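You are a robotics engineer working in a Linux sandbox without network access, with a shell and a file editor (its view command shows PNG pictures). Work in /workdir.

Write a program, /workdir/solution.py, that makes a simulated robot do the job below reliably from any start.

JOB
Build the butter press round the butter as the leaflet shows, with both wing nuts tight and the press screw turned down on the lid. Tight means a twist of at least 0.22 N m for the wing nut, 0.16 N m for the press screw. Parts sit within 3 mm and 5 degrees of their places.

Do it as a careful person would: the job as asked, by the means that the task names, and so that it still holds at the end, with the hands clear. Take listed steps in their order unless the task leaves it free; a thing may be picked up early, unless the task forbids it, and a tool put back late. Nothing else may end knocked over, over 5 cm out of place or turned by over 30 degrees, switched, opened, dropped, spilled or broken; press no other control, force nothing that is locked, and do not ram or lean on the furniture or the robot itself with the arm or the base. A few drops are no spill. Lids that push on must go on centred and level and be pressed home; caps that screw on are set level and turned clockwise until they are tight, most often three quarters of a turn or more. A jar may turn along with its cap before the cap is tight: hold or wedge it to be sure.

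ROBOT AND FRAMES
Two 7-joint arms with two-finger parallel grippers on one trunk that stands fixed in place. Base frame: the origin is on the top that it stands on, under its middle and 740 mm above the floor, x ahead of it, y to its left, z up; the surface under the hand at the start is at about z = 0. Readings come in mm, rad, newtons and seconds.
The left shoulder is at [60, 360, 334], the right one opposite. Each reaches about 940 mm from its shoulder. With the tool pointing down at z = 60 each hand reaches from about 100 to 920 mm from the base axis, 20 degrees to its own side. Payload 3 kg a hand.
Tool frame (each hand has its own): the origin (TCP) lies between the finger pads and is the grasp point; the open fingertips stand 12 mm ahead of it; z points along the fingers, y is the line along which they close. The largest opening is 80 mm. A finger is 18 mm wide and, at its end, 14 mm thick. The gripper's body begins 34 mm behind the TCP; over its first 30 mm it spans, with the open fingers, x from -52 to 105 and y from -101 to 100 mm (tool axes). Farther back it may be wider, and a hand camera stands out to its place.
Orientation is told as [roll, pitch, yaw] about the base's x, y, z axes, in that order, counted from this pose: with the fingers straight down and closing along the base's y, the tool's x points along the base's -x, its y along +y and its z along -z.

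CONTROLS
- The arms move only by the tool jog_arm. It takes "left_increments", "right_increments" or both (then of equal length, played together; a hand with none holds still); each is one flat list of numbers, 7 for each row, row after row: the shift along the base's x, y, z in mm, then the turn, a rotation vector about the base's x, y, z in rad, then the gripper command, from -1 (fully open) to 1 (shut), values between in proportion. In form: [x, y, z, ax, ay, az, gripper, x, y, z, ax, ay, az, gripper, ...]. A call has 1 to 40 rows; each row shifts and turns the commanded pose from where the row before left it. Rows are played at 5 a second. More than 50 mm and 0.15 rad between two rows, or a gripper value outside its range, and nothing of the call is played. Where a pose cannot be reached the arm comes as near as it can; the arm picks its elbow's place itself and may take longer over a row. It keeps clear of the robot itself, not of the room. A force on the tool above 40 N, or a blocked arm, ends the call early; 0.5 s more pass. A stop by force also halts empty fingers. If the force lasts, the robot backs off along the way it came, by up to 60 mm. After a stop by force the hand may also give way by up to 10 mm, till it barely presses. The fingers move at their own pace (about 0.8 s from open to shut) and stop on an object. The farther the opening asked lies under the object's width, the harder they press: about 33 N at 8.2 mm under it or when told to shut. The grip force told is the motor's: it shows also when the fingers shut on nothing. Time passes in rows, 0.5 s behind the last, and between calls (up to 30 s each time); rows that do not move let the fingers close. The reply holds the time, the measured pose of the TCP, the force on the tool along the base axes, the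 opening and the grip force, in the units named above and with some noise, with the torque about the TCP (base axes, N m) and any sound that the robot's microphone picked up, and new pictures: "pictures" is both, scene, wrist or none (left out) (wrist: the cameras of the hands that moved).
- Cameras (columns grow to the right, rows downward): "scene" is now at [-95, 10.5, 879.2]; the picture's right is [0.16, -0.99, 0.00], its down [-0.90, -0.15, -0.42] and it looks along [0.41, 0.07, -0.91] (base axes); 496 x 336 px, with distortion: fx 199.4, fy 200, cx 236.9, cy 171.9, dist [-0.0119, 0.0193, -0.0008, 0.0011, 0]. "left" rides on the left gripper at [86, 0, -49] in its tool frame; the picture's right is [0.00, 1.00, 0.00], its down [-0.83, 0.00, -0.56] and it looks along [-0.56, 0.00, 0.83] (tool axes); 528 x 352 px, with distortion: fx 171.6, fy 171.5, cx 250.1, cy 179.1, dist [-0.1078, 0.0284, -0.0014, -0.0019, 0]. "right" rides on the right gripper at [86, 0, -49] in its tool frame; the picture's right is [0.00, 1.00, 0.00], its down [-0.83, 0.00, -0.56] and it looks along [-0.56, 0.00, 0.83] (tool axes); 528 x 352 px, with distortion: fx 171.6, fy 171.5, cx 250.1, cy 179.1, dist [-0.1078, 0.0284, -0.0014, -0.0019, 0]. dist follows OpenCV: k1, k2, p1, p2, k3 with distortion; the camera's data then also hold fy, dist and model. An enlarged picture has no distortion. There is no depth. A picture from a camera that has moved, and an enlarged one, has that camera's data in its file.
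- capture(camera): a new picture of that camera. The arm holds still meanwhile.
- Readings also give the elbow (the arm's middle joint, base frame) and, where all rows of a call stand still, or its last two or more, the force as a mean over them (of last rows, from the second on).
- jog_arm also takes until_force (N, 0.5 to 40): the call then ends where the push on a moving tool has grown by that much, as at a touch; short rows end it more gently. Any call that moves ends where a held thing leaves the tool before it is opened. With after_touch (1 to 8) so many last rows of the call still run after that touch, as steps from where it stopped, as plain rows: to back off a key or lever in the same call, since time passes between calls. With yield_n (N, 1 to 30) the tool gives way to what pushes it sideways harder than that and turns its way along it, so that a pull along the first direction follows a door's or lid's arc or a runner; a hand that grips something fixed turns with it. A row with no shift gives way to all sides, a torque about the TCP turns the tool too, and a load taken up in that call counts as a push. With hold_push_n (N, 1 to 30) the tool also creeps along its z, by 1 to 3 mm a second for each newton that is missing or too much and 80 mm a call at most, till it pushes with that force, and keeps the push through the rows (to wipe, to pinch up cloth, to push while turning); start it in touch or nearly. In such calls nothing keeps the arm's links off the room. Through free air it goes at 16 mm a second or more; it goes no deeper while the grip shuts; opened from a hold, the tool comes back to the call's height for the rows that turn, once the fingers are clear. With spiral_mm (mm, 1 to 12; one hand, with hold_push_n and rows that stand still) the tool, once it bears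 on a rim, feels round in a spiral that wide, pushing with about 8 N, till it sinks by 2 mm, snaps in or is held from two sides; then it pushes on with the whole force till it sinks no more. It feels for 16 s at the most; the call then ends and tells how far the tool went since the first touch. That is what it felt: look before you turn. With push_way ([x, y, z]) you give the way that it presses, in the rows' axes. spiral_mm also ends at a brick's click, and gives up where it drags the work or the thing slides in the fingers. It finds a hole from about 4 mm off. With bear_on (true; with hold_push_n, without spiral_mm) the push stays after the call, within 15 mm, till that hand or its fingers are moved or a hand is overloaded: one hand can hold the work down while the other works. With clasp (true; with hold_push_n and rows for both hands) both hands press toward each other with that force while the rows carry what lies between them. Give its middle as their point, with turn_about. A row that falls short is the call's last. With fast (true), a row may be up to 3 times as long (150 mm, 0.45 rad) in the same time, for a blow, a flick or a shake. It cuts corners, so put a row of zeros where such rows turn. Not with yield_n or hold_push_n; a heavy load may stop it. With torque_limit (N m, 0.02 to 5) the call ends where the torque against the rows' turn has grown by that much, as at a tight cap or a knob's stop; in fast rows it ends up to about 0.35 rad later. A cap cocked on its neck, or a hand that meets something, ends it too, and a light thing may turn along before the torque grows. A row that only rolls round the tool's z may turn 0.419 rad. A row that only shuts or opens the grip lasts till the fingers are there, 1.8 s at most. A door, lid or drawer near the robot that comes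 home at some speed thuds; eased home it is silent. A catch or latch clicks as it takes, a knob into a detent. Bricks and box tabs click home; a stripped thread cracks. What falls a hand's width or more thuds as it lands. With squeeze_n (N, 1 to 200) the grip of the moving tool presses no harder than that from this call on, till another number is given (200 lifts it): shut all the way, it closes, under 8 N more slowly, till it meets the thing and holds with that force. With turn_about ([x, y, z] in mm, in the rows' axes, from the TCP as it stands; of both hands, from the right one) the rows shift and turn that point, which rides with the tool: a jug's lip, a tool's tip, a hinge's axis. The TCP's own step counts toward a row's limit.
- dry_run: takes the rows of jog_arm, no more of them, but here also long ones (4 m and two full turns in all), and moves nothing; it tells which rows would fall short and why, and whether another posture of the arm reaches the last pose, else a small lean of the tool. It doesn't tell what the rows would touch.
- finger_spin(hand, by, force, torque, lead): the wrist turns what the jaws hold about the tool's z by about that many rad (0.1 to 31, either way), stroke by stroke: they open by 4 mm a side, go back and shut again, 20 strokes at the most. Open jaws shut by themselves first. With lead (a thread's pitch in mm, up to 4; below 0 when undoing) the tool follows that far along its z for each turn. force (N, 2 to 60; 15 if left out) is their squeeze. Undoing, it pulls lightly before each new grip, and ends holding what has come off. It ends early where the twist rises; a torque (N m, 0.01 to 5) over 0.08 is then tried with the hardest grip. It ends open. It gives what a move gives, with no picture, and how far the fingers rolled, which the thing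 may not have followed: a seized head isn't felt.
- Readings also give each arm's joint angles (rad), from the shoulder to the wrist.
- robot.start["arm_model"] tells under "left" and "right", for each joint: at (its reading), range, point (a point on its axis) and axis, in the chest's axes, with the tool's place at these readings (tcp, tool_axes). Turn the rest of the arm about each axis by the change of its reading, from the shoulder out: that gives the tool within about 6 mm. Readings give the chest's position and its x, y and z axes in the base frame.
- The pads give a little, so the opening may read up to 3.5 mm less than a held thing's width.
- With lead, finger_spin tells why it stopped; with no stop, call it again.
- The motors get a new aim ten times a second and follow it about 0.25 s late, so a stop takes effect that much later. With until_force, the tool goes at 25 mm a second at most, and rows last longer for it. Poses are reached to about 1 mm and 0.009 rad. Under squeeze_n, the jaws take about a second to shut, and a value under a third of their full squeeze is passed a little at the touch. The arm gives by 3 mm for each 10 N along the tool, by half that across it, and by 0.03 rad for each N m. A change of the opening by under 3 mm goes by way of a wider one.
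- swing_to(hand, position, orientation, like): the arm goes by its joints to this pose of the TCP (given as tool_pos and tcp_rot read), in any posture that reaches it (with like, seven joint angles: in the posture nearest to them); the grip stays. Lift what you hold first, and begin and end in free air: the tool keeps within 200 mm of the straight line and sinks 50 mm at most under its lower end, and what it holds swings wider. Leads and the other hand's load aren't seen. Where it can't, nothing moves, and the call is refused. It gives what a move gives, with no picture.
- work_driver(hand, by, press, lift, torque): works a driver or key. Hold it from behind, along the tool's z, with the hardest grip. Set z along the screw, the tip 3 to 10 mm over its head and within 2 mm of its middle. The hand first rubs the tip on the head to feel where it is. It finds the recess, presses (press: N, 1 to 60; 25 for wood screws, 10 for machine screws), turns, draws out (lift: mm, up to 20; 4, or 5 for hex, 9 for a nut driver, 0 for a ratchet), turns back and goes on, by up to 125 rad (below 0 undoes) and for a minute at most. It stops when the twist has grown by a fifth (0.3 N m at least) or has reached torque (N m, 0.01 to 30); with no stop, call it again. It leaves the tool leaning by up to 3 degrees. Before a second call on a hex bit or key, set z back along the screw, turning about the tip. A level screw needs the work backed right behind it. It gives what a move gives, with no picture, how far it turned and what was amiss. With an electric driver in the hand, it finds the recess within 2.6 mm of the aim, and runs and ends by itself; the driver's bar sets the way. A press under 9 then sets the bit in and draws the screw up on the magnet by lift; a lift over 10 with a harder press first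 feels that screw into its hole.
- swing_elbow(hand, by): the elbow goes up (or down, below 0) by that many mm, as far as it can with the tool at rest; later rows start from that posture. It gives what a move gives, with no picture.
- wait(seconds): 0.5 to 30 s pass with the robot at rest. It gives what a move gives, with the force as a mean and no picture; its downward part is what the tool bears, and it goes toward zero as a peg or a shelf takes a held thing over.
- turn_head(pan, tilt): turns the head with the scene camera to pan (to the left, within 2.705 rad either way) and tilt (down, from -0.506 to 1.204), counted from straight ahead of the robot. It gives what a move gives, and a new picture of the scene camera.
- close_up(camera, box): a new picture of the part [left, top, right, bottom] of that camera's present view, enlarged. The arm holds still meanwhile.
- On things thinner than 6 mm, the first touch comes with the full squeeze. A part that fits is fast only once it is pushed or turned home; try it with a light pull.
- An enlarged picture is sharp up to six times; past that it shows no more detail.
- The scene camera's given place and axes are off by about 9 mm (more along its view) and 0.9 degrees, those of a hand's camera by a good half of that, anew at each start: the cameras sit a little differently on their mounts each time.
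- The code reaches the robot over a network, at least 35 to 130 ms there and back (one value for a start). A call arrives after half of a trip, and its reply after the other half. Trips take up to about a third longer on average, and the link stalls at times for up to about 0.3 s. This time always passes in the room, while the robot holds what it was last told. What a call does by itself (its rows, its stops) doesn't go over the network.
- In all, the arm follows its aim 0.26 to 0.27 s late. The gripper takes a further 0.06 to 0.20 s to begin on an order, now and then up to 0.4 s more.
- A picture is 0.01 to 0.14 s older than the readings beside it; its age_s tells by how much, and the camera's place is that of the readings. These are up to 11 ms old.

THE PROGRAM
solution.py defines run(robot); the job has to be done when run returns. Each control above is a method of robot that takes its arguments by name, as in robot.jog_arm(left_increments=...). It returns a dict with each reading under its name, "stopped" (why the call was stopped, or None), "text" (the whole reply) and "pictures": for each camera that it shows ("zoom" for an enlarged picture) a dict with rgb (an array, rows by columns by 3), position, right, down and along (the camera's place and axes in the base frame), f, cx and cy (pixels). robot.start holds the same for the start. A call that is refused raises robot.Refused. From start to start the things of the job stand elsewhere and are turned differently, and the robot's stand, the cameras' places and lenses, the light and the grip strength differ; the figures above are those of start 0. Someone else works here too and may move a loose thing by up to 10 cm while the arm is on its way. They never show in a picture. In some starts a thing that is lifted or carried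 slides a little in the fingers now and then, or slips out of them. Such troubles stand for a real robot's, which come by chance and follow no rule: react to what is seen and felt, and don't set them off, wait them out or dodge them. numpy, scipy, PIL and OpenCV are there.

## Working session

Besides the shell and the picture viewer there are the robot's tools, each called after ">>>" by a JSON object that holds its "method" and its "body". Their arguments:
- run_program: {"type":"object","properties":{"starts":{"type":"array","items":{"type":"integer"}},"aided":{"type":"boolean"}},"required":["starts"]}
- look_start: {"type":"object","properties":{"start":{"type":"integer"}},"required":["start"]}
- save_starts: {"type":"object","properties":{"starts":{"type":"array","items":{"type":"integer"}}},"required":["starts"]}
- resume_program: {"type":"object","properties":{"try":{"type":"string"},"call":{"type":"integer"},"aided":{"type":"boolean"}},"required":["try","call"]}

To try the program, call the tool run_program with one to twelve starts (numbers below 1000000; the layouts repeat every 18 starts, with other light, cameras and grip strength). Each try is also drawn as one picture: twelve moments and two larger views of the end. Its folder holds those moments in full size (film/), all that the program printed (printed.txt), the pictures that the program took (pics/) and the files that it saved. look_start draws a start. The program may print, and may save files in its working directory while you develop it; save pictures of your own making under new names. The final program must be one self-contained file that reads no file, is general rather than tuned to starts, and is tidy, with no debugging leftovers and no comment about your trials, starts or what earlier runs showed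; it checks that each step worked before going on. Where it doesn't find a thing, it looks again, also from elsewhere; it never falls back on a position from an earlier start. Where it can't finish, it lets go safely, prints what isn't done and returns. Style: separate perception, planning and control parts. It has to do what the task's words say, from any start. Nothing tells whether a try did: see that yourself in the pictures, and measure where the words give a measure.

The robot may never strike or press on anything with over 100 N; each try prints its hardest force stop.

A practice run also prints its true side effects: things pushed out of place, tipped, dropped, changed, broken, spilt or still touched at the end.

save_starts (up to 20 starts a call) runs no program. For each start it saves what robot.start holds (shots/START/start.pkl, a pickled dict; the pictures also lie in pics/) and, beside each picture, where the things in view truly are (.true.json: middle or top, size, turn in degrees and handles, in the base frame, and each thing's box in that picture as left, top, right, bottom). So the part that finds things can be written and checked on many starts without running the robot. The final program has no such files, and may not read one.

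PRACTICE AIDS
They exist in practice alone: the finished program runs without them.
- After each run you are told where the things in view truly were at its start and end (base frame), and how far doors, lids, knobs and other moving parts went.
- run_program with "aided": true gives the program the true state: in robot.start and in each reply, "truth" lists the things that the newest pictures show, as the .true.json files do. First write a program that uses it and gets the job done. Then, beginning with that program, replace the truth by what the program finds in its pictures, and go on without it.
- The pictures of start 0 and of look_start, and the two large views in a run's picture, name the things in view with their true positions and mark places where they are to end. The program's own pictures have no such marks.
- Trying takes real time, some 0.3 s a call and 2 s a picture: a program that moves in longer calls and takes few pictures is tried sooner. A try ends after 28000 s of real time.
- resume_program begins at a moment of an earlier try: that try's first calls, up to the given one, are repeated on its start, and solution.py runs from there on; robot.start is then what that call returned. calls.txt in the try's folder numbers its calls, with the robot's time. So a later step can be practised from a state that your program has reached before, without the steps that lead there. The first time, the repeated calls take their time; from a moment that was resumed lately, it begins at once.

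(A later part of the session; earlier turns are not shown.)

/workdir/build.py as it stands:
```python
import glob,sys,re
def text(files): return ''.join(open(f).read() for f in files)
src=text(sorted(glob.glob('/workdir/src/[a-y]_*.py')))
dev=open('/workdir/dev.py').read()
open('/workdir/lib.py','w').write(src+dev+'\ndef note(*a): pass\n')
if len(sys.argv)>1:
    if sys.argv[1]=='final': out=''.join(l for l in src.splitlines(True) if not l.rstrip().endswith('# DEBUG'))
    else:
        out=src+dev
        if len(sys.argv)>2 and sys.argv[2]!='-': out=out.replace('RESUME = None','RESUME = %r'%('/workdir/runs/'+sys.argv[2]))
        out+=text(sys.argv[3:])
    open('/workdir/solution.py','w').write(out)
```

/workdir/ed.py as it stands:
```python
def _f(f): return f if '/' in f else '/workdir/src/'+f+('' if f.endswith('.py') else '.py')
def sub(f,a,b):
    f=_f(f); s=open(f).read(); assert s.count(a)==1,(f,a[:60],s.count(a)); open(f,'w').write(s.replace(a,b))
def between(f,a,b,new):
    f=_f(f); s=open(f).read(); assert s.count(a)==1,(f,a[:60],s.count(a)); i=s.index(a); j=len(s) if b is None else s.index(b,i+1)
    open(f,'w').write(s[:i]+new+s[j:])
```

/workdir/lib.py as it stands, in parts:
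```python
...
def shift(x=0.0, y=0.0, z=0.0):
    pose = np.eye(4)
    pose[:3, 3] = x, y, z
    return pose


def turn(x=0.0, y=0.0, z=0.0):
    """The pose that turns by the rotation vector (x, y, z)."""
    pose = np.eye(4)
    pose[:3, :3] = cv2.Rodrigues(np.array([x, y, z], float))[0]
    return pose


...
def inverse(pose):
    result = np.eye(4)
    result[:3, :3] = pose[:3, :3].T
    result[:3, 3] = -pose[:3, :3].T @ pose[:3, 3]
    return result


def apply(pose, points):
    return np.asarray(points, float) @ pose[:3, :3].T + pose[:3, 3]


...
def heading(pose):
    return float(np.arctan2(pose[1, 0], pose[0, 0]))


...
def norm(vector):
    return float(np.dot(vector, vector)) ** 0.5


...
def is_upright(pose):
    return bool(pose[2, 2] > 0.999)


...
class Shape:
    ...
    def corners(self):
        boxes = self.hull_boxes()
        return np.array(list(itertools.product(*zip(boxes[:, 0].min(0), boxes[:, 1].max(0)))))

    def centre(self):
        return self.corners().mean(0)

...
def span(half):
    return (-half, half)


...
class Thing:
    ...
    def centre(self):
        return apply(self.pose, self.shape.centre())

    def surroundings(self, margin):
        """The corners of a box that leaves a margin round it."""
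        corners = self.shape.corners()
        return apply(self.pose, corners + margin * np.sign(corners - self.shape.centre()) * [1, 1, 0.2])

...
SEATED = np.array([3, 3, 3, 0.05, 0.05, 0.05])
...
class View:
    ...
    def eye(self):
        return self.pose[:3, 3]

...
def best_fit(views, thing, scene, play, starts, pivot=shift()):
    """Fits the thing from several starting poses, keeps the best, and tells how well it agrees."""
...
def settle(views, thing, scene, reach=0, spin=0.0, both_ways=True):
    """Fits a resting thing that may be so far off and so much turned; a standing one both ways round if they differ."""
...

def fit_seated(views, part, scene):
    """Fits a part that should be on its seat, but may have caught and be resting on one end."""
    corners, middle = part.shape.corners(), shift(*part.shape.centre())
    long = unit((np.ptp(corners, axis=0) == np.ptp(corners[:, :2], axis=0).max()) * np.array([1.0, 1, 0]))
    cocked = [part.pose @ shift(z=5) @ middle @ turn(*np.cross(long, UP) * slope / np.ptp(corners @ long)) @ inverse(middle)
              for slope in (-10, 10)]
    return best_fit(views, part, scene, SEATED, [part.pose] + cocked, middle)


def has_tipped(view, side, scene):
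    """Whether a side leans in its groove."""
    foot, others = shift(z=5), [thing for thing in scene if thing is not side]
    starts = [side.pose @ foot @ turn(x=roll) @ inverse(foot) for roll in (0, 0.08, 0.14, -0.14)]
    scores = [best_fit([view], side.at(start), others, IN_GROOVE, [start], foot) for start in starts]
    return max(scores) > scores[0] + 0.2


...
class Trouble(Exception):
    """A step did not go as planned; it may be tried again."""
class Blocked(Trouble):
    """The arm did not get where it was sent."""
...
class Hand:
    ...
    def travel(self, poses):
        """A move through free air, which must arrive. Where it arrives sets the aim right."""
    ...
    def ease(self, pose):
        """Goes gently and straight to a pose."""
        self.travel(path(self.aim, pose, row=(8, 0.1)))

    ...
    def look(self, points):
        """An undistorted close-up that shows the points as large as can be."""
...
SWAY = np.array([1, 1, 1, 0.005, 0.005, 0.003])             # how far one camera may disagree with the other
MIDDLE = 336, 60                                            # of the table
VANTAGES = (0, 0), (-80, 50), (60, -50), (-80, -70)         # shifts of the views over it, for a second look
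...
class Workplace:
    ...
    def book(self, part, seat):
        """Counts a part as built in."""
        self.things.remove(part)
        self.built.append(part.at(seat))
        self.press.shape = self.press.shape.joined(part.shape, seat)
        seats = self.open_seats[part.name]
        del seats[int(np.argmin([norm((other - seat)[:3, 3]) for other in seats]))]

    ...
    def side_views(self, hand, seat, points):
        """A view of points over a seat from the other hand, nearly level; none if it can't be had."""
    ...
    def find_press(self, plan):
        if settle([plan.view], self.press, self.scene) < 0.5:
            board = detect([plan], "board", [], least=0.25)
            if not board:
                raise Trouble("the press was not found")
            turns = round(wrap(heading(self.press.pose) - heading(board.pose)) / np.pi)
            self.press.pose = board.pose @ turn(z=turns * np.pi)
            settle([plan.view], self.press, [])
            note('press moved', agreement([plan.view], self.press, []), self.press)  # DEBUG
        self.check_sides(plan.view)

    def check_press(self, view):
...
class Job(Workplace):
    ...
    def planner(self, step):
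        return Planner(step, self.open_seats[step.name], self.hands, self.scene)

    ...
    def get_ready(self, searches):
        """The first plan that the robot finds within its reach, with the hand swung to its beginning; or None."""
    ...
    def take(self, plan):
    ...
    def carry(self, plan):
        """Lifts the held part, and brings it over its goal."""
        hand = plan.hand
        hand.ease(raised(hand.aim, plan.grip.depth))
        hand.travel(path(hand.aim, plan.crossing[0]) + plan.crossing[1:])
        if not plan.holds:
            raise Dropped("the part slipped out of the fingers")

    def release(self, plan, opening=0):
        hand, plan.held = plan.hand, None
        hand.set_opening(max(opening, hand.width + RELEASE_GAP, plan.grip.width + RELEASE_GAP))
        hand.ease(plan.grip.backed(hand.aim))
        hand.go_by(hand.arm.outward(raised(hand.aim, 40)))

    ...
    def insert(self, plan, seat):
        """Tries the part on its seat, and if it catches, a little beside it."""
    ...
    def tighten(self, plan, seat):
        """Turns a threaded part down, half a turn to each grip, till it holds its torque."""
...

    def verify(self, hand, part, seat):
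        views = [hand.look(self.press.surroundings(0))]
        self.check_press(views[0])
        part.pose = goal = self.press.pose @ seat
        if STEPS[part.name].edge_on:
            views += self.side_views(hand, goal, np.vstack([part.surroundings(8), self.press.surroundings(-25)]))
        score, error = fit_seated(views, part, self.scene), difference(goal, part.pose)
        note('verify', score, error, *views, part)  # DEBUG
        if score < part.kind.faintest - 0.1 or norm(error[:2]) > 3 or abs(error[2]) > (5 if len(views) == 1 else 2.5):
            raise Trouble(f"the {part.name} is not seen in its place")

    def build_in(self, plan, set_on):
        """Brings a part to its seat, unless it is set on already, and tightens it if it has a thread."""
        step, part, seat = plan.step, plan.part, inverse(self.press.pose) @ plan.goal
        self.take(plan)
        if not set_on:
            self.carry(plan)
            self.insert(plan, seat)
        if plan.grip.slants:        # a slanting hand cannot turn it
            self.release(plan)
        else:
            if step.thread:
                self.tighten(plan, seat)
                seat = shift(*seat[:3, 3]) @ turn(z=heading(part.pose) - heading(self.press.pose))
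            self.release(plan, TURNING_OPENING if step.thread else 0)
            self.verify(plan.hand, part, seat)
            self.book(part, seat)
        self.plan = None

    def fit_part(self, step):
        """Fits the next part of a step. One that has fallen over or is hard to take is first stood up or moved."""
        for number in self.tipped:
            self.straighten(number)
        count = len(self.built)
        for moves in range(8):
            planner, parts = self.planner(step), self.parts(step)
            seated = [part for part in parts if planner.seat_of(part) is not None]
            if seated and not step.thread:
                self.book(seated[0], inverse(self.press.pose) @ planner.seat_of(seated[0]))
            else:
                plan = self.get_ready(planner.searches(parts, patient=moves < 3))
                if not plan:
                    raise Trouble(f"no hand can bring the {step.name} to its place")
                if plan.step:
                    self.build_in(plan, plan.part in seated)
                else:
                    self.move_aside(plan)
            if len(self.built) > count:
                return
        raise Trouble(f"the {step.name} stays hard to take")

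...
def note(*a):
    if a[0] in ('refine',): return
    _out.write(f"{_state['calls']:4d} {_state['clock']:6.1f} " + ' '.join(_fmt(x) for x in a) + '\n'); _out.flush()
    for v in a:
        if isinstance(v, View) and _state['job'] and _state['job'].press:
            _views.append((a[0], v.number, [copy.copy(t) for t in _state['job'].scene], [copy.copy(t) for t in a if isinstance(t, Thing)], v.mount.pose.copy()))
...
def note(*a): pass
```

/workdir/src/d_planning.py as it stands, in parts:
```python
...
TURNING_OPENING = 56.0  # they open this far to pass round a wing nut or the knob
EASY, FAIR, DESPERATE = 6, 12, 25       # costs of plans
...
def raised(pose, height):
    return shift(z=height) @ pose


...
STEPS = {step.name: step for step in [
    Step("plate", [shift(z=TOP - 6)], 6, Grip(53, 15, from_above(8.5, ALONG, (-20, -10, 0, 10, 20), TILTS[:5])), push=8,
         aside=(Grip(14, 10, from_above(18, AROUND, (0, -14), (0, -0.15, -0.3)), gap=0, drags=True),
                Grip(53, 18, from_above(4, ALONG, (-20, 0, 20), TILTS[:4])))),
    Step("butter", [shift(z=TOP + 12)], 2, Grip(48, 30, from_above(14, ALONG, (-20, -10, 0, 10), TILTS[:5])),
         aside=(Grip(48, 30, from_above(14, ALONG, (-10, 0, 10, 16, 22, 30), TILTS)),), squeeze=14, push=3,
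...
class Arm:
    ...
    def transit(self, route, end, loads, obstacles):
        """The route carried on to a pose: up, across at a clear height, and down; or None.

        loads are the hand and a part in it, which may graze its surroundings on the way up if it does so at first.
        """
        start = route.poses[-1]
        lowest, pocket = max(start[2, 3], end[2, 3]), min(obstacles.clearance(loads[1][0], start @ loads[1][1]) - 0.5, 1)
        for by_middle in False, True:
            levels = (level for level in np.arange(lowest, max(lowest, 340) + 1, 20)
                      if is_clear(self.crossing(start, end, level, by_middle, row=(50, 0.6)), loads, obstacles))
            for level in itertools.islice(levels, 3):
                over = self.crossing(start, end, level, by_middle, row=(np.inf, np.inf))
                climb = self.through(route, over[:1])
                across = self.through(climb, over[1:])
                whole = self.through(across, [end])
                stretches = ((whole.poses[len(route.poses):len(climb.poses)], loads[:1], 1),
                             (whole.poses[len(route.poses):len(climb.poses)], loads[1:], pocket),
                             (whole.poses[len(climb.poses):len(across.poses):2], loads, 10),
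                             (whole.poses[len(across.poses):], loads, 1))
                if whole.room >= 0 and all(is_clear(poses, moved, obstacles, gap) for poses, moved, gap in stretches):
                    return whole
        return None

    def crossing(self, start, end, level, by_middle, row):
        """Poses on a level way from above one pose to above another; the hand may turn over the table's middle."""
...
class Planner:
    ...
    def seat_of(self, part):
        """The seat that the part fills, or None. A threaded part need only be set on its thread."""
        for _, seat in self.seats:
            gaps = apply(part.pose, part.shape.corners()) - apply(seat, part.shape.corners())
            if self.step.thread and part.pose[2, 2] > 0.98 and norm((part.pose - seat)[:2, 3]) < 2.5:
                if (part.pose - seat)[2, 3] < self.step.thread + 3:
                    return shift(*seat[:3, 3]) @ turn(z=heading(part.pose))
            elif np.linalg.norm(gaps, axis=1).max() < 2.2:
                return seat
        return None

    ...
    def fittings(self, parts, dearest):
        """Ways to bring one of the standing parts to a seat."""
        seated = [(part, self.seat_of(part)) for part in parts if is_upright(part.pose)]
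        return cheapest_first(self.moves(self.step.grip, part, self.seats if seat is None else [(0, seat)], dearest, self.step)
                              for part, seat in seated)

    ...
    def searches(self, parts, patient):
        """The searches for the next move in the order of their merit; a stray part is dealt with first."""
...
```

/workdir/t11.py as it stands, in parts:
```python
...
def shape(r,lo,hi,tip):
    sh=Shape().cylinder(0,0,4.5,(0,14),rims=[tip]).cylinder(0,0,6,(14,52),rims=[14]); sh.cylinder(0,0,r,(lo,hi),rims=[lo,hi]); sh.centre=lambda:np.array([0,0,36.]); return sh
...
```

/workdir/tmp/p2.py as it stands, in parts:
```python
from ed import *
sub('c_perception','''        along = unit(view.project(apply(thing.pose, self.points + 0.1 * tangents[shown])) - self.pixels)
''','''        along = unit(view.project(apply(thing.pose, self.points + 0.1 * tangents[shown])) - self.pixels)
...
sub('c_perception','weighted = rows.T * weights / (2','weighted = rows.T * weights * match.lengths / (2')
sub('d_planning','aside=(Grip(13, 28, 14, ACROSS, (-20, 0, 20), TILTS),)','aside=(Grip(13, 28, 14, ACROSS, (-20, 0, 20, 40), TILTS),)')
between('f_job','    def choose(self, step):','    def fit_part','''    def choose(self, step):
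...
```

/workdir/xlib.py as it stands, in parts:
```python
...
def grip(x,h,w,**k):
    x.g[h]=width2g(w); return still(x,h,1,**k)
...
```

```bash
cd /workdir; for r in 132 135 136 140; do echo == $r; ./lg 038_start$r 0 99999 175 'gripped|close look|refound|stop the push|  no |plan |set down|turn |calibrated' | grep -E 'side view|held|sight|verify|insert' | grep -E '<(side|end|clamp|crossbar)|side view|insert' | sed 's/<board.*//; s/ v[0-9]\+//g; s/<\([a-z]*\) \[[^]]*\] [-0-9.]* /<\1 /g' | awk '$3=="side"{sv=sv" "$5; next} $3=="insert"{ins=$0; next} {print $1,$3,$4, "sv"sv, substr($0,index($0,"[")); sv=""}' | cut -c1-150 | head -22; done
```

```text
== 132
133 held 0.66 sv 0.71 [-0.86 -0.31 5.6](1 -5 8) <side err [-0.35 -1.60 6.2] -0.1 t0> <side err [-0.42 -1.32 0.58] -0.2
133 sight 0.82 sv [-0.25 -1.43] [-0.86 -0.31 5.6](1 -5 8) <side err [-0.42 -1.32 0.58] -0.2 t0>
142 verify 0.85 sv 0.71 [-0.49 -0.43 0.12](3 6 2) <side err [0.72 -0.03 0.12] -0.8 t0>
159 held 0.81 sv 0.73 [1.19 0.72 -0.95](-2 2 4) <side err [1.10 0.09 0.44] 0.3 t1> <side err [1.13 0.25 0.86] 0.3 t1>
159 sight 0.84 sv [0.27 0.09] [0.93 0.74 -0.53](-2 -1 3) <side err [1.10 0.09 0.44] 0.3 t1>
168 verify 0.84 sv 0.74 [-0.06 0.55 0.14](1 -5 -3) <side err [0.58 -0.30 0.14] 0.1 t0>
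185 sight 0.77 sv 0.73 [-0.41 0.05] [0.09 0.34 0.03](-1 0 -1) <end err [0.50 -0.70 -0.06] 0.3 t1>
193 verify 0.94 sv 0.75 [1.16 0.30 0.29](3 -6 1) <end err [0.78 0.48 0.29] 0.3 t0>
209 sight 0.74 sv 0.73 [-0.98 -0.38] [0.44 0.30 0.08](0 3 2) <end err [0.38 -1.26 0.70] 0.5 t1>
217 verify 0.79 sv 0.78 [0.08 0.64 0.24](2 1 1) <end err [0.19 -0.55 0.24] 0.2 t0>
235 sight 0.79 sv 0.69 [-0.29 2.08] [0.76 -0.06 -0.24](0 0 1) <clamp err [0.67 0.11 0.04] -0.7 t0>
243 verify 0.87 sv 0.72 [-0.71 0.45 1.01](14 -1 -0) <clamp err [-0.14 -0.10 0.01] 0.2 t0>
275 sight 0.84 sv 0.70 [0.54 -0.54] [0.37 0.36 0.10](0 1 -0) <clamp err [0.33 -0.17 0.25] -0.0 t1>
283 verify 0.88 sv 0.70 [0.20 2.67 -0.23](35 1 2) <clamp err [0.38 0.46 -1.25] 0.2 t0>
353 sight 0.77 sv 0.75 [0.24 -0.47] [-0.19 -0.29 -0.23](0 -5 5) <crossbar err [-0.13 -0.09 -1.27] 0.0 t0>
361 verify 0.76 sv 0.79 [0.03 0.18 -0.24](7 6 1) <crossbar err [-0.36 0.42 -1.24] -0.0 t0>
== 135
137 sight 0.82 sv 0.67 [-0.18 -0.34] [-0.18 0.20 -0.14](1 -1 1) <side err [0.82 0.44 0.24] -0.2 t0>
146 verify 0.84 sv 0.70 [-0.52 0.21 -0.13](0 6 -3) <side err [0.13 0.34 -0.13] -0.3 t0>
163 sight 0.80 sv 0.72 [-0.26 0.14] [0.72 -0.06 -0.15](-1 -1 0) <side err [0.08 -0.48 0.24] 0.1 t0>
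172 verify 0.87 sv 0.74 [-0.61 0.21 -0.12](1 3 -1) <side err [0.23 -0.80 -0.12] -0.1 t0>
188 sight 0.81 sv 0.74 [-0.43 0.08] [0.25 -0.16 -0.29](1 0 2) <end err [-0.57 -0.20 0.28] -0.2 t1>
196 verify 0.76 sv 0.76 [0.42 0.33 0.48](9 -6 -3) <end err [0.17 0.32 0.48] -0.2 t0>
212 sight 0.78 sv 0.75 [-0.15 0.11] [0.64 -0.05 0.02](0 0 0) <end err [-0.25 0.33 0.09] 0.0 t0>
220 verify 0.90 sv 0.76 [0.63 0.79 0.44](7 -5 -1) <end err [-0.67 0.04 0.44] -0.2 t0>
237 sight 0.80 sv 0.73 [0.32 0.79] [0.78 0.72 0.21](-1 2 2) <clamp err [-0.07 0.79 0.78] -0.2 t1>
245 verify 0.82 sv 0.72 [0.85 0.28 0.29](5 0 3) <clamp err [-0.73 0.17 -0.71] 0.1 t0>
261 sight 0.83 sv 0.72 [0.94 0.57] [0.38 0.02 0.09](0 1 0) <clamp err [-0.49 0.20 0.32] -0.5 t0>
269 verify 0.86 sv 0.75 [-0.38 -0.01 0.61](-15 -1 2) <clamp err [-0.55 -0.44 -0.39] -0.0 t2>
386 sight 0.76 sv 0.73 [-1.15 0.58] [-0.89 0.13 0.15](0 -2 -1) <crossbar err [-0.31 1.19 -1.35] 0.2 t0>
394 verify 0.77 sv 0.73 [-0.22 0.39 -0.12](2 -6 -7) <crossbar err [0.34 0.77 -1.12] -0.4 t0>
== 136
128 sight 0.76 sv 0.69 [0.08 -0.30] [0.21 -0.25 0.01](1 -2 3) <side err [0.30 0.70 -0.31] -0.6 t1>
137 verify 0.85 sv 0.69 [-0.24 -0.27 0.28](4 3 -5) <side err [0.83 0.46 0.28] 0.1 t0>
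154 sight 0.72 sv 0.66 [0.15 0.11] [-0.21 0.22 0.07](-1 -2 2) <side err [0.91 0.56 0.53] 0.3 t0>
163 verify 0.87 sv 0.71 [-0.19 0.23 -0.17](2 1 -5) <side err [0.06 0.38 -0.17] 0.0 t0>
180 sight 0.82 sv 0.75 [-0.29 -1.21] [0.21 -1.20 -0.43](2 1 -3) <end err [-0.15 -1.10 -0.15] 0.6 t0>
188 verify 0.89 sv 0.75 [0.88 -0.24 0.44](-2 -2 1) <end err [0.40 -1.42 0.44] 0.4 t0>
204 sight 0.84 sv 0.75 [-0.72 -0.06] [0.37 -0.83 -0.43](1 1 -2) <end err [0.05 -1.03 -0.11] 0.3 t1>
212 verify 0.77 sv 0.79 [-0.31 -0.25 0.58](-7 1 -4) <end err [0.54 -0.77 0.58] 0.2 t0>
228 sight 0.77 sv 0.77 [0.11 0.29] [0.50 -0.60 -0.16](0 2 -0) <clamp err [-0.69 -0.58 -0.02] 0.5 t1>
236 verify 0.84 sv 0.76 [0.45 -1.76 -0.20](-14 7 -6) <clamp err [-0.34 -1.26 -1.21] 0.0 t0>
255 sight 0.83 sv 0.73 [-0.51 0.43] [-1.03 -0.01 0.02](0 1 0) <clamp err [0.21 0.43 0.01] 0.4 t0>
263 verify 0.84 sv 0.73 [-0.70 1.29 -0.19](26 0 0) <clamp err [-0.21 0.47 -1.20] 0.6 t0>
301 sight 0.78 sv 0.75 [-1.33 -0.45] [-1.02 0.15 0.18](0 -2 -1) <crossbar err [0.23 -0.13 -1.38] -0.2 t0>
309 verify 0.72 sv 0.74 [0.23 -0.05 -0.35](5 20 0) <crossbar err [-0.71 -0.27 -1.36] -0.3 t0>
== 140
421 sight 0.81 sv 0.71 [0.03 -0.04] [0.13 0.08 -0.16](0 0 1) <side err [0.27 0.67 -0.14] 0.1 t0>
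430 verify 0.89 sv 0.73 [0.62 0.49 -0.28](5 -3 -1) <side err [0.57 0.69 -0.28] -0.5 t0>
446 sight 0.82 sv 0.70 [0.10 0.06] [0.84 0.29 0.03](-1 1 -2) <side err [-0.42 1 0.48] -0.2 t0>
455 verify 0.89 sv 0.72 [-0.43 0.57 -0.31](2 1 -3) <side err [0.30 0.47 -0.31] 0.2 t0>
471 sight 0.70 sv 0.63 [-0.64 -0.05] [0.85 -0.25 -0.28](1 -1 1) <end err [0.27 0.50 0.77] -0.5 t0>
479 verify 0.80 sv 0.69 [-0.02 -0.55 0.27](5 -2 -4) <end err [-0.57 0.13 0.27] 0.4 t0>
495 held 0.59 sv 0.75 [-2.58 -0.24 -0.84](1 -48 1) <end err [0.05 0 0.05] -0.3 t3> <end err [-0.32 -0.03 0.28] -0.4 
495 sight 0.74 sv [-0.19 -0.37] [-2.58 -0.24 -0.84](1 -48 1) <end err [-0.32 -0.03 0.28] -0.4 t3>
503 verify 0.90 sv 0.74 [-0.91 1.68 0.63](33 7 -3) <end err [-1.30 1.46 0.61] -0.6 t0>
520 sight 0.77 sv 0.73 [0.47 0.17] [-0.08 0.36 -0.02](-1 0 4) <clamp err [-0.29 0.39 0.40] 0.5 t0>
528 verify 0.84 sv 0.74 [-0.19 -0.97 0.34](-35 -2 -2) <clamp err [-1.05 0.23 -0.67] 0.3 t0>
560 held 0.71 sv 0.71 [-2.12 0.37 -1.01](-1 -50 1) <clamp err [-0.18 0.42 0.48] 0.2 t2> <clamp err [0.19 0.67 0.32] 
560 sight 0.83 sv [-0.31 -0.48] [-2.12 0.37 -1.01](-1 -50 1) <clamp err [0.19 0.67 0.32] 0.4 t2>
568 verify 0.85 sv 0.72 [0.70 1.01 0.34](-4 -3 5) <clamp err [-0.44 0.62 -0.66] -0.2 t0>
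644 sight 0.78 sv 0.73 [0.67 0.57] [-0.81 0.23 0.40](0 -2 -2) <crossbar err [0.51 0.94 -0.90] 0.3 t0>
652 verify 0.74 sv 0.70 [0.79 -0.52 -0.28](-4 3 2) <crossbar err [0.15 0.27 -1.28] -0.3 t0>
```

```bash
cd /workdir && for r in 132 135 140; do echo == $r; ./lg 038_start$r 0 99999 200 | grep -E "TROUBLE|limit at 40" -B2 | grep -v '^--' | sed 's/the commanded pose is now the measured one//; s/(the readings are from after the stop)//' | cut -c1-190; done
```

```text
== 132
  86  178.9 close look 0.76 [-0.57 -0.85] <crossbar [437.1 39.9 0] 78.9 err [0.06 -0.13 -1] -0.1 t0> v86
  89  183.9 gripped 33.8 [0.36 0.67 0.20]
  93  194.7 stop stopped in row 6 (right hand): the force on the tool passed its limit at 40 N ;  [148.1 83.8 20.1] [0.1
 295  584.8 TEXT jog_arm heard: thud
 295  584.8 stop stopped in row 18 (right hand): the held thing left the tool;  [317.0 -16.0 212.5] [0.30 0.40 -0.20] [0.01 0 0.05]
 295  584.8 TROUBLE the part slipped out of the fingers [[317.0 -16.0 212.5]]
== 135
  92  190.9 insert [-0.31 -0.51 -0.19](0 0 -3) [1 0.10 0] [0.09 0.03 -0.01]
  96  195.2 verify 0.88 [-0.36 4.4 5.7](80 8 -7) v96 <butter [328.5 67.6 45.7] 95.5 err [0.61 3.0 5.1] -0.5 t0>
  96  195.2 TROUBLE the butter is not seen in its place [[326.2 73.3 137.1]]
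 285  554.9 insert [0.13 -0.46 -0.33](2 -1 2) [-1 -0.10 -0.10] [-0.07 -0.04 -0.01]
 289  559.0 verify 0.66 [-1.36 -1.33 9.3](-105 -20 -7) v289 <lid [327.7 63.4 89.3] 95.5 err [-2.63 1.15 9.2] -0.5 t0>
 289  559.0 TROUBLE the lid is not seen in its place [[330.9 63.6 172.4]]
 342  645.4 gripped 34.1 [0.40 -0.79 0.20]
 344  647.9 stop stopped in row 1 (right hand): the held thing left the tool;  [195.9 180.9 38.4] [-0.20 0.30 0.10] [0.01 0.01 -0.02]
 344  647.9 TROUBLE the part slipped out of the fingers [[195.9 180.9 38.4]]
 480  915.2 turn True -0.41 [1.70 -3.2 -0.10] 0.39 16.8
 484  919.9 verify 0.42 [0.71 4.6 4.4](255 -5 37) v484 <nut [339.8 -37.8 150.4] 83.5 err [0.80 2.40 4.1] -32.5 t0>
 484  919.9 TROUBLE the nut is not seen in its place [[338.3 -41.5 227.9]]
 581 1081.0 turn True -0.42 [-0.60 1.30 2.40] 0.34 16.7
 585 1085.5 verify 0.47 [1.21 4.3 4.5](238 -25 9) v585 <nut [340.6 -38.2 150.5] -98.9 err [1.36 2.21 4.2] -33.9 t0>
 585 1085.5 TROUBLE the nut is not seen in its place [[338.7 -43.1 223.8]]
 763 1406.3 turn True 0.11 [-1.80 0.90 0.20] 0.34 17.1
 767 1411.5 verify 0.47 [0.78 4.5 3.6](237 -40 14) v767 <nut [319.5 176.9 149.6] 77.2 err [1.04 2.33 3.3] -35.8 t0>
 767 1411.5 TROUBLE the nut is not seen in its place [[317.6 172.8 227.2]]
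 860 1573.3 turn True -0.50 [-4.7 1.10 1.10] 0.36 17.2
 864 1577.6 verify 0.47 [0.88 4.8 3.7](238 -36 -4) v864 <nut [318.1 178.7 149.7] -103.5 err [0.68 2.07 3.4] -35.5 t0>
 864 1577.6 TROUBLE the nut is not seen in its place [[316.7 172.5 222.8]]
 937 1713.2 plan nut left fit 2.03 [0 0 13.5] 0 0.11 [317.7 175.0] 
 939 1716.0 close look 0.88 [0.22 -0.55] <nut [317.2 173.6 145.0] 111.4 err [0.17 -0.42 -1.01] -0.6 t0> v939
 942 1720.9 stop stopped in row 1 (left hand): the force on the tool passed its limit at 40 N ;  [316.3 173.2 159.1] [1.
== 140
  63  120.2 gripped 52.1 [0.51 -0.03 0.38]
  65  124.1 stop stopped in row 11 (right hand): the held thing left the tool;  [296.2 276.3 198.0] [-0.30 0 0.50] [0.01 0.01 0]
  65  124.1 TROUBLE the part slipped out of the fingers [[296.2 276.3 198.0]]
 156  287.9 insert [0.69 0.37 0.04](2 1 -1) [1.10 -0.40 0.70] [0.04 -0.01 0.01]
 160  292.8 verify 0.86 [-0.90 4.1 4.2](50 24 -0) v160 <butter [299.7 54.3 44.2] 108.4 err [-0.86 2.35 3.7] 0.4 t0>
 160  292.8 TROUBLE the butter is not seen in its place [[296.9 60.7 139.8]]
 580 1052.5 TEXT jog_arm heard: thud
 580 1052.5 stop stopped in row 17 (right hand): the held thing left the tool;  [311.1 -93.1 213.1] [0.10 -0.30 1] [0.03 0 0]
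 580 1052.5 TROUBLE the part slipped out of the fingers [[311.1 -93.1 213.1]]
 849 1528.6 turn True -0.49 [0.90 0.70 0.50] 0.34 17.0
 853 1532.7 verify 0.47 [-0.31 -3.5 3.3](-235 -33 16) v853 <nut [267.2 148.4 149.3] 92.0 err [-0.17 -1.06 2.98] -35.0 t0>
 853 1532.7 TROUBLE the nut is not seen in its place [[268.1 151.4 227.4]]
 943 1705.6 close look 0.84 [-0.66 -1.16] <nut [280.9 103.6 146.0] -43.1 err [-0.12 -0.41 0] -0.1 t0> v943
 946 1711.0 gripped 16.6 [0.28 -0.41 0.40]
 950 1728.0 TROUBLE the part slipped out of the fingers [[267.0 153.6 182.6]]
1281 2318.2 turn True -1.28 [-1.70 -4.6 0.80] 0.37 17.1
1286 2323.6 verify 0.48 [-1.19 -0.36 0.78](9 10 45) v1286 <nut [264.9 150.6 146.8] 101.1 err [0.06 -0.54 0.78] -31.9 t0>
1286 2323.6 TROUBLE no hand can bring the screw to its place [[265.3 151.7 226.6]]
```

```bash
cd /workdir && ./lg 038_start140 640 99999 200 'gripped|refound|stop the push|  no |turn False|side view' | sed 's/the commanded pose is now the measured one//; s/ v[0-9]\+//g' | cut -c1-175 | head -90
```

```text
 644 1164.2 sight 0.78 [0.67 0.57] [-0.81 0.23 0.40](0 -2 -2) <crossbar [301.5 48.9 166.1] 108.3 err [0.51 0.94 -0.90] 0.3 t0>
 647 1171.0 insert [0.02 -0.33 -0.40](1 -2 2) [-0.30 0.90 0.20] [-0.19 -0.06 0.01]
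 652 1174.7 verify 0.74 [0.79 -0.52 -0.28](-4 3 2) <crossbar [301.1 50.2 125.7] 108.7 err [0.15 0.27 -1.28] -0.3 t0>
 657 1185.0 plan nut left fit 1.01 [0 0 13.5] 0 0.88 [334.7 -51.6] 
 659 1188.5 close look 0.88 [0.07 -0.37] <nut [196.4 -138.8 -0] 66.9 err [0.38 1.15 -0] -0.1 t0>
 665 1199.2 sight 0.76 [0.84 -0.03] [-0.03 0.27 0.02](0 0 -14) <nut [334.3 -52.2 167.3] 109.3 err [-0.64 0.76 -0.72] 0.3 t0>
 667 1202.3 insert [-0.48 -0.21 7.8](1 3 -2) [1 -0.70 -6.4] [-0.03 -0.02 0.01]
 720 1306.8 stop stopped in row 3 (left hand): the torque grew by the amount asked;  [335.0 -52.3 161.3] [0.40 -0.70 -0.10] [-0.01 -0.01 0.13]
 741 1331.2 turn True 2.48 [-0.20 -1.50 0.60] 0.36 16.9
 745 1335.3 verify 0.55 [0 0.01 0.12](-2 4 37) <nut [335.3 -52.5 146.1] 48.2 err [0.37 0.53 0.12] -32.8 t0>
 752 1351.1 plan nut right carry 2.67 [0 0 16.8] 0.75 0.12 [317.6 0.61] 
 754 1355.0 close look 0.90 [1.79 -0.53] <nut [167.3 -222.4 -0] 125.9 err [0.28 0.60 -0] -0.1 t0>
 761 1368.5 set down [-0.15 -0.27 -0.10](-3 4 -1)
 765 1372.8 close look 0.82 [0.52 -0.11] <nut [318.1 0.50 146.0] 137.2 err [0.09 0.50 0] 0.2 t0>
 768 1377.0 plan nut right fit 1.05 [0 0 13.5] 0 0.90 [266.8 152.4] 
 770 1378.8 close look 0.86 [0.57 -0.96] <nut [318.7 -0.47 146.0] 137.2 err [0.67 -0.47 0] 0.2 t0>
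 776 1387.6 sight 0.79 [0.12 -0.65] [-0.76 -0.59 0.09](0 0 -3) <nut [265.8 153.2 167.2] 153.3 err [0.78 0.20 0.21] 0.3 t0>
 778 1391.0 insert [0.18 0.38 7.7](0 0 -2) [-1.40 0.60 -0.60] [0.03 0.01 0]
 827 1503.1 stop stopped in row 3 (right hand): the torque grew by the amount asked;  [267.4 151.6 163.1] [0.70 1.10 -0.60] [-0.07 -0.05 0.09]
 849 1528.6 turn True -0.49 [0.90 0.70 0.50] 0.34 17.0
 853 1532.7 verify 0.47 [-0.31 -3.5 3.3](-235 -33 16) <nut [267.2 148.4 149.3] 92.0 err [-0.17 -1.06 2.98] -35.0 t0>
 853 1532.7 TROUBLE the nut is not seen in its place [[268.1 151.4 227.4]]
 880 1579.8 locate -0.09 0.26 <nut [441.5 -273.1 28.6] -29.8 err [105.8 -209.8 -132.2] 69.2 t0> [-0.83 -0.43 -0.35]
 889 1594.8 locate -0.07 0.28 <nut [431.6 -208.8 23.0] -8.9 err [105.6 -151.9 -128.8] -89.9 t0> [-0.85 -0.25 0.47]
 901 1620.1 locate -0.02 0 <nut [115.8 351.0 85.6] -57.2 err [-158.6 190.9 -72.5] -4.2 t0> [0.93 0.36 -0.10]
 910 1635.3 locate 0.22 0.77 <nut [266.2 152.6 146.1] -53.6 err [-0.74 0.58 0.13] -0.6 t0> [0 0 1]
 917 1660.3 plan nut right carry 0.46 [0 0 16.0] 0 0.47 [284.7 99.9] 
 919 1662.3 close look 0.83 [1.44 0.45] <nut [267.7 153.0 146.1] -53.4 err [0.70 1.03 0.13] -0.4 t0>
 929 1676.5 set down [-2.54 5.1 1.33](0 -16 2)
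 934 1682.7 close look 0.83 [-3.2 4.8] <nut [281.5 104.8 146.0] -43.4 err [0.53 0.75 0] -0.4 t0>
 941 1703.6 plan nut left fit 1.07 [0 0 13.5] 0 0.11 [267.3 153.2] 
 943 1705.6 close look 0.84 [-0.66 -1.16] <nut [280.9 103.6 146.0] -43.1 err [-0.12 -0.41 0] -0.1 t0>
 950 1728.0 TROUBLE the part slipped out of the fingers [[267.0 153.6 182.6]]
 969 1760.6 press moved 0.28 <board [306.5 72.0 -0] 113.1 err [-0.49 20.0 5.0] 0.1 t0>
 981 1782.3 locate 0.07 0.37 <nut [297.7 -20.1 87.0] 21.1 err [-45.6 20.2 -75.5] -64.9 t0> [0.58 0.65 -0.50]
 994 1807.0 locate 0.06 0.35 <nut [240.3 89.9 90.3] 11.1 err [-20.4 -51.6 -71.4] -54.9 t0> [0.85 -0.41 -0.34]
1003 1822.8 locate 0.03 0.34 <nut [238.4 99.6 97.1] -135.5 err [-17.6 -50.3 -67.1] -21.5 t0> [-0.76 -0.32 -0.56]
1015 1846.3 locate 0.06 0.33 <nut [295.2 -22.5 90.0] 19.7 err [-47.5 18.0 -72.0] -66.3 t0> [0.69 0.57 -0.46]
1024 1859.4 locate 0.05 0.38 <nut [389.5 1.74 87.0] -29.6 err [31.4 42.7 -74.4] 64.4 t0> [-0.68 0.61 -0.40]
1037 1886.2 locate 0.09 0.40 <nut [249.5 91.0 89.5] 25.5 err [-17.0 -49.8 -72.2] -40.5 t0> [0.62 -0.70 -0.34]
1046 1899.1 locate 0.06 0.35 <nut [239.5 99.3 97.1] 15.8 err [-17.8 -51.8 -68.8] -50.2 t0> [0.68 0.14 -0.72]
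1063 1935.5 press moved 0.62 <board [307.8 52.6 0] 112.7 err [0.79 0.60 5.0] -0.3 t0>
1075 1956.5 locate -0.01 0.41 <nut [379.4 2.09 41.6] 56.3 err [20.6 47.5 -121.7] -29.7 t0> [-0.71 -0.42 -0.57]
1084 1969.1 locate -0.02 0.18 <nut [428.1 -229.1 19.7] -49.8 err [83.3 -174.3 -131.5] 44.2 t0> [0.41 -0.75 0.52]
1097 1993.6 locate 0.04 0.51 <nut [264.1 151.7 146.5] -57.4 err [-0.31 0.66 -0.54] 56.6 t0> [-0.03 -0.04 1]
1106 2006.9 locate 0.02 0.49 <nut [264.3 152.1 146.2] -58.3 err [-0.43 0.70 -0.85] 55.7 t0> [-0.04 0 1]
1119 2033.6 locate -0.07 0.18 <screw [462.4 -295.5 87.2] 69.5 err [-18.2 21.4 12.4] -23.5 t0> [-0.43 -0.18 -0.89]
1128 2049.2 locate 0.22 0.51 <screw [468.8 -325.7 7.6] 93.5 err [-0.22 1.46 -1.66] 0.5 t0> [0.02 0 1]
1149 2083.8 locate -0.03 0 <nut [96.8 356.5 85.9] 21.0 err [-167.3 215.9 -75.5] -45.0 t0> [0.80 -0.51 -0.31]
1162 2107.0 locate 0 0.33 <nut [294.5 -38.3 82.5] -178.5 err [-46.6 13.5 -78.8] -84.5 t0> [-0.90 0.18 -0.39]
1175 2130.4 locate 0.03 0.51 <nut [264.4 151.6 146.0] -56.9 err [-0.16 0.51 -1.01] 57.1 t0> [-0.03 -0.03 1]
1184 2142.9 locate 0.02 0.50 <nut [264.2 152.2 146.6] -56.3 err [-0.16 0.51 -0.41] 57.7 t0> [-0.09 -0.01 1]
1213 2194.0 locate -0.02 0.31 <nut [355.7 10.1 63.6] -109.9 err [11.3 48.7 -97.7] -15.9 t0> [0.81 -0.44 -0.40]
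1226 2219.4 locate -0.06 0.21 <nut [328.0 174.3 55.6] -138.5 err [68.8 14.0 -102.6] -24.5 t0> [1 -0.06 -0.01]
1235 2235.4 locate 0.22 0.77 <nut [265.1 151.8 145.4] -114.2 err [-0.15 0.34 -1.58] -0.2 t0> [-0.05 0 1]
1248 2262.4 locate 0.20 0.48 <screw [469.0 -325.8 7.5] -86.5 err [-0.11 1.45 -1.75] 0.5 t0> [-0.02 0 1]
1250 2270.1 plan nut right fit 2.17 [0 0 13.5] 0 0.22 [266.2 151.8] 
1252 2272.3 close look 0.89 [0.19 -0.09] <nut [265.0 151.2 145.4] -114.3 err [0.04 0.25 -1.58] -0.3 t0>
1260 2293.8 stop stopped in row 19 (right hand): the torque grew by the amount asked;  [265.1 151.1 161.1] [0.10 -0.50 -0.50] [0 0.03 -0.12]
1281 2318.2 turn True -1.28 [-1.70 -4.6 0.80] 0.37 17.1
1286 2323.6 verify 0.48 [-1.19 -0.36 0.78](9 10 45) <nut [264.9 150.6 146.8] 101.1 err [0.06 -0.54 0.78] -31.9 t0>
1286 2323.6 TROUBLE no hand can bring the screw to its place [[265.3 151.7 226.6]]
1304 2355.6 plan screw right fit -0.42 [0 0 65.0] 0 0.29 [308.0 52.8] 
1306 2358.0 close look 0.52 [0.81 1.57] <screw [469.3 -326.2 8.0] -86.5 err [0.30 1.82 -1.25] 0.5 t0>
1313 2378.2   held 0.48 0.54 [-0.72 -0.27 -1.74](0 -11 0) <screw [306.8 54.1 158.6] 157.9 err [0.04 0.02 -1.66] 0.9 t0> <screw [307.4 53.8 160.2] 157.9 err [0.98 -0.45 -0.02] 
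1313 2378.2 sight 0.54 [0.04 -0.95] [-1.38 -0.36 -0.09](1 0 0) <screw [306.8 54.1 158.6] 157.9 err [0.04 0.02 -1.66] 0.9 t0>
1316 2383.5 insert [0.65 0.24 16.4](0 -2 -1) [1.40 1.50 -0.40] [-0.12 0.06 0.02]
1345 2448.9 stop stopped in row 30 (right hand): the torque grew by the amount asked;  [307.5 52.1 179.2] [-0.30 0.30 0.50] [-0.02 0.03 -0.17]
1349 2453.5 turn True 0.78 [-0.20 -0.30 1.50] 0.28 40.1
1353 2457.4   press 0.58 <board [307.8 52.5 0.07] 113.1 err [-0.06 0.47 5.1] 0.1 t0>
1353 2457.4 verify 0.65 [2.20 -0.49 0.38](-8 -18 -0) <screw [310.0 52.0 114.4] -11.3 err [1.35 0.26 -0.88] 1.7 t0>
1357 2467.0 END 2646.2 145.0
```

```bash
cd /workdir && cat > tmp/e.py <<'EOF'
from ed import *
between('c_perception','def fit_seated(','def has_tipped(','''def fit_seated(views, part, scene):
    """Fits a part that should be on its seat. Two views can also tell whether it is resting on one end."""
    size, middle = np.ptp(part.shape.corners()[:, :2], axis=0), shift(*part.shape.centre())
    across = np.eye(3)[size.argmin()]
    cocked = [part.pose @ shift(z=5) @ middle @ turn(*across * rise / size.max()) @ inverse(middle) for rise in span(10)]
    return best_fit(views, part, scene, SEATED, [part.pose] + cocked * (len(views) > 1), middle)


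''')
between('f_job','    def verify(','    def fit_part(','''    def verify(self, hand, part, seat):
        """Counts a part as built in, if it is seen on its seat."""
        step, views = STEPS[part.name], [hand.look(self.press.surroundings(0))]
        self.check_press(views[0])
        if step.thread:     # it may have turned less than the fingers
            part.pose = self.press.pose @ shift(*seat[:3, 3]) @ turn(z=heading(part.pose) - heading(self.press.pose))
            settle(views, part, self.scene, spin=0.7)
            seat = shift(*seat[:3, 3]) @ turn(z=heading(part.pose) - heading(self.press.pose))
        part.pose = self.press.pose @ seat
        if step.edge_on:
            views += self.side_views(hand, part.pose, np.vstack([part.surroundings(8), self.press.surroundings(-25)]))
        wanted = part.centre()
        score, error = fit_seated(views, part, self.scene), part.centre() - wanted
        note('verify', score, error, *views, part)  # DEBUG
        if score < part.kind.faintest - 0.1 or norm(error[:2]) > 3 or abs(error[2]) > (5 if len(views) == 1 else 2.5):
            raise Trouble(f"the {part.name} is not seen in its place")
        self.book(part, seat)

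    def build_in(self, plan, set_on):
        """Brings a part to its seat, unless it is set on already, and tightens it if it has a thread."""
        step, seat = plan.step, inverse(self.press.pose) @ plan.goal
        self.take(plan)
        if not set_on:
            self.carry(plan)
            self.insert(plan, seat)
        if plan.grip.slants:        # a slanting hand cannot turn it
            self.release(plan)
        else:
            if step.thread:
                self.tighten(plan, seat)
            self.release(plan, TURNING_OPENING if step.thread else 0)
            self.verify(plan.hand, plan.part, seat)
        self.plan = None

''')
sub('f_job','''                plan = self.get_ready(planner.searches(parts, patient=moves < 3))
''','''                plan = self.get_ready([planner.fittings(seated, DESPERATE)] if seated else planner.searches(parts, moves < 3))
''')
sub('f_job','''        hand.ease(raised(hand.aim, plan.grip.depth))
        hand.travel(''','''        hand.ease(raised(hand.aim, plan.grip.depth))
        if hand.force[2] < -HEAVIEST:
            raise Blocked(f"the {plan.part.name} hangs on to something")
        note('  lifted', hand.force)  # DEBUG
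        hand.travel(''')
sub('f_job','''MIDDLE = 336''','''HEAVIEST = 5.0                                              # N; more than any one part weighs
MIDDLE = 336''')
sub('f_job','''            settle([plan.view], self.press, [])
''','''            settle([plan.view], self.press, [], reach=20)
''')
between('d_planning','''            gaps = apply(part.pose, part.shape.corners()) - apply(seat''','''        return None

    def moves(''','''            if self.step.thread:
                offset = (part.pose - seat)[:3, 3]
                if is_upright(part.pose) and norm(offset[:2]) < 7 and -5 < offset[2] < self.step.thread + 3:
                    return shift(*seat[:3, 3]) @ turn(z=heading(part.pose))
            elif max(map(norm, apply(part.pose, part.shape.corners()) - apply(seat, part.shape.corners()))) < 2.2:
                return seat
''')
EOF
PYTHONPATH=. python tmp/e.py && python build.py && grep -n "def seat_of" -A12 src/d_planning.py; grep -h "stop stopped" runs/03[3-8]*/log.txt | grep "limit at 40" | cut -c1-60,150-260
```

```text
499:    def seat_of(self, part):
500-        """The seat that the part fills, or None. A threaded part need only be set on its thread."""
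501-        for _, seat in self.seats:
502-            if self.step.thread:
503-                offset = (part.pose - seat)[:3, 3]
504-                if is_upright(part.pose) and norm(offset[:2]) < 7 and -5 < offset[2] < self.step.thread + 3:
505-                    return shift(*seat[:3, 3]) @ turn(z=heading(part.pose))
506-            elif max(map(norm, apply(part.pose, part.shape.corners()) - apply(seat, part.shape.corners()))) < 2.2:
507-                return seat
508-        return None
509-
510-    def moves(self, grip, part, goals, dearest, step=None):
511-        """Ways to bring a part to one of the goals, which come with costs.
 120  264.6 stop stopped in row 13 (right hand): the force o pose is now the measured one [449.2 -17.4 32.5] [-0.50 -0.50 0.90] [-0.09 0.04 -0.02]
 375  764.7 stop stopped in row 11 (left hand): the force onpose is now the measured one [299.6 50.5 146.4] [0.70 -0.10 -0.50] [-0.13 -0.10 0.01]
  87  174.3 stop stopped in row 1 (left hand): the force on ose is now the measured one [457.4 132.2 32.1] [0.00 -0.20 1.20] [-0.01 0.01 0.02]
  93  194.7 stop stopped in row 6 (right hand): the force onpose is now the measured one [148.1 83.8 20.1] [0.10 -0.30 -1.30] [0.07 -0.01 -0.03]
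 942 1720.9 stop stopped in row 1 (left hand): the force on ose is now the measured one [316.3 173.2 159.1] [1.30 0.10 0.80] [0.03 0.03 0.02]
```

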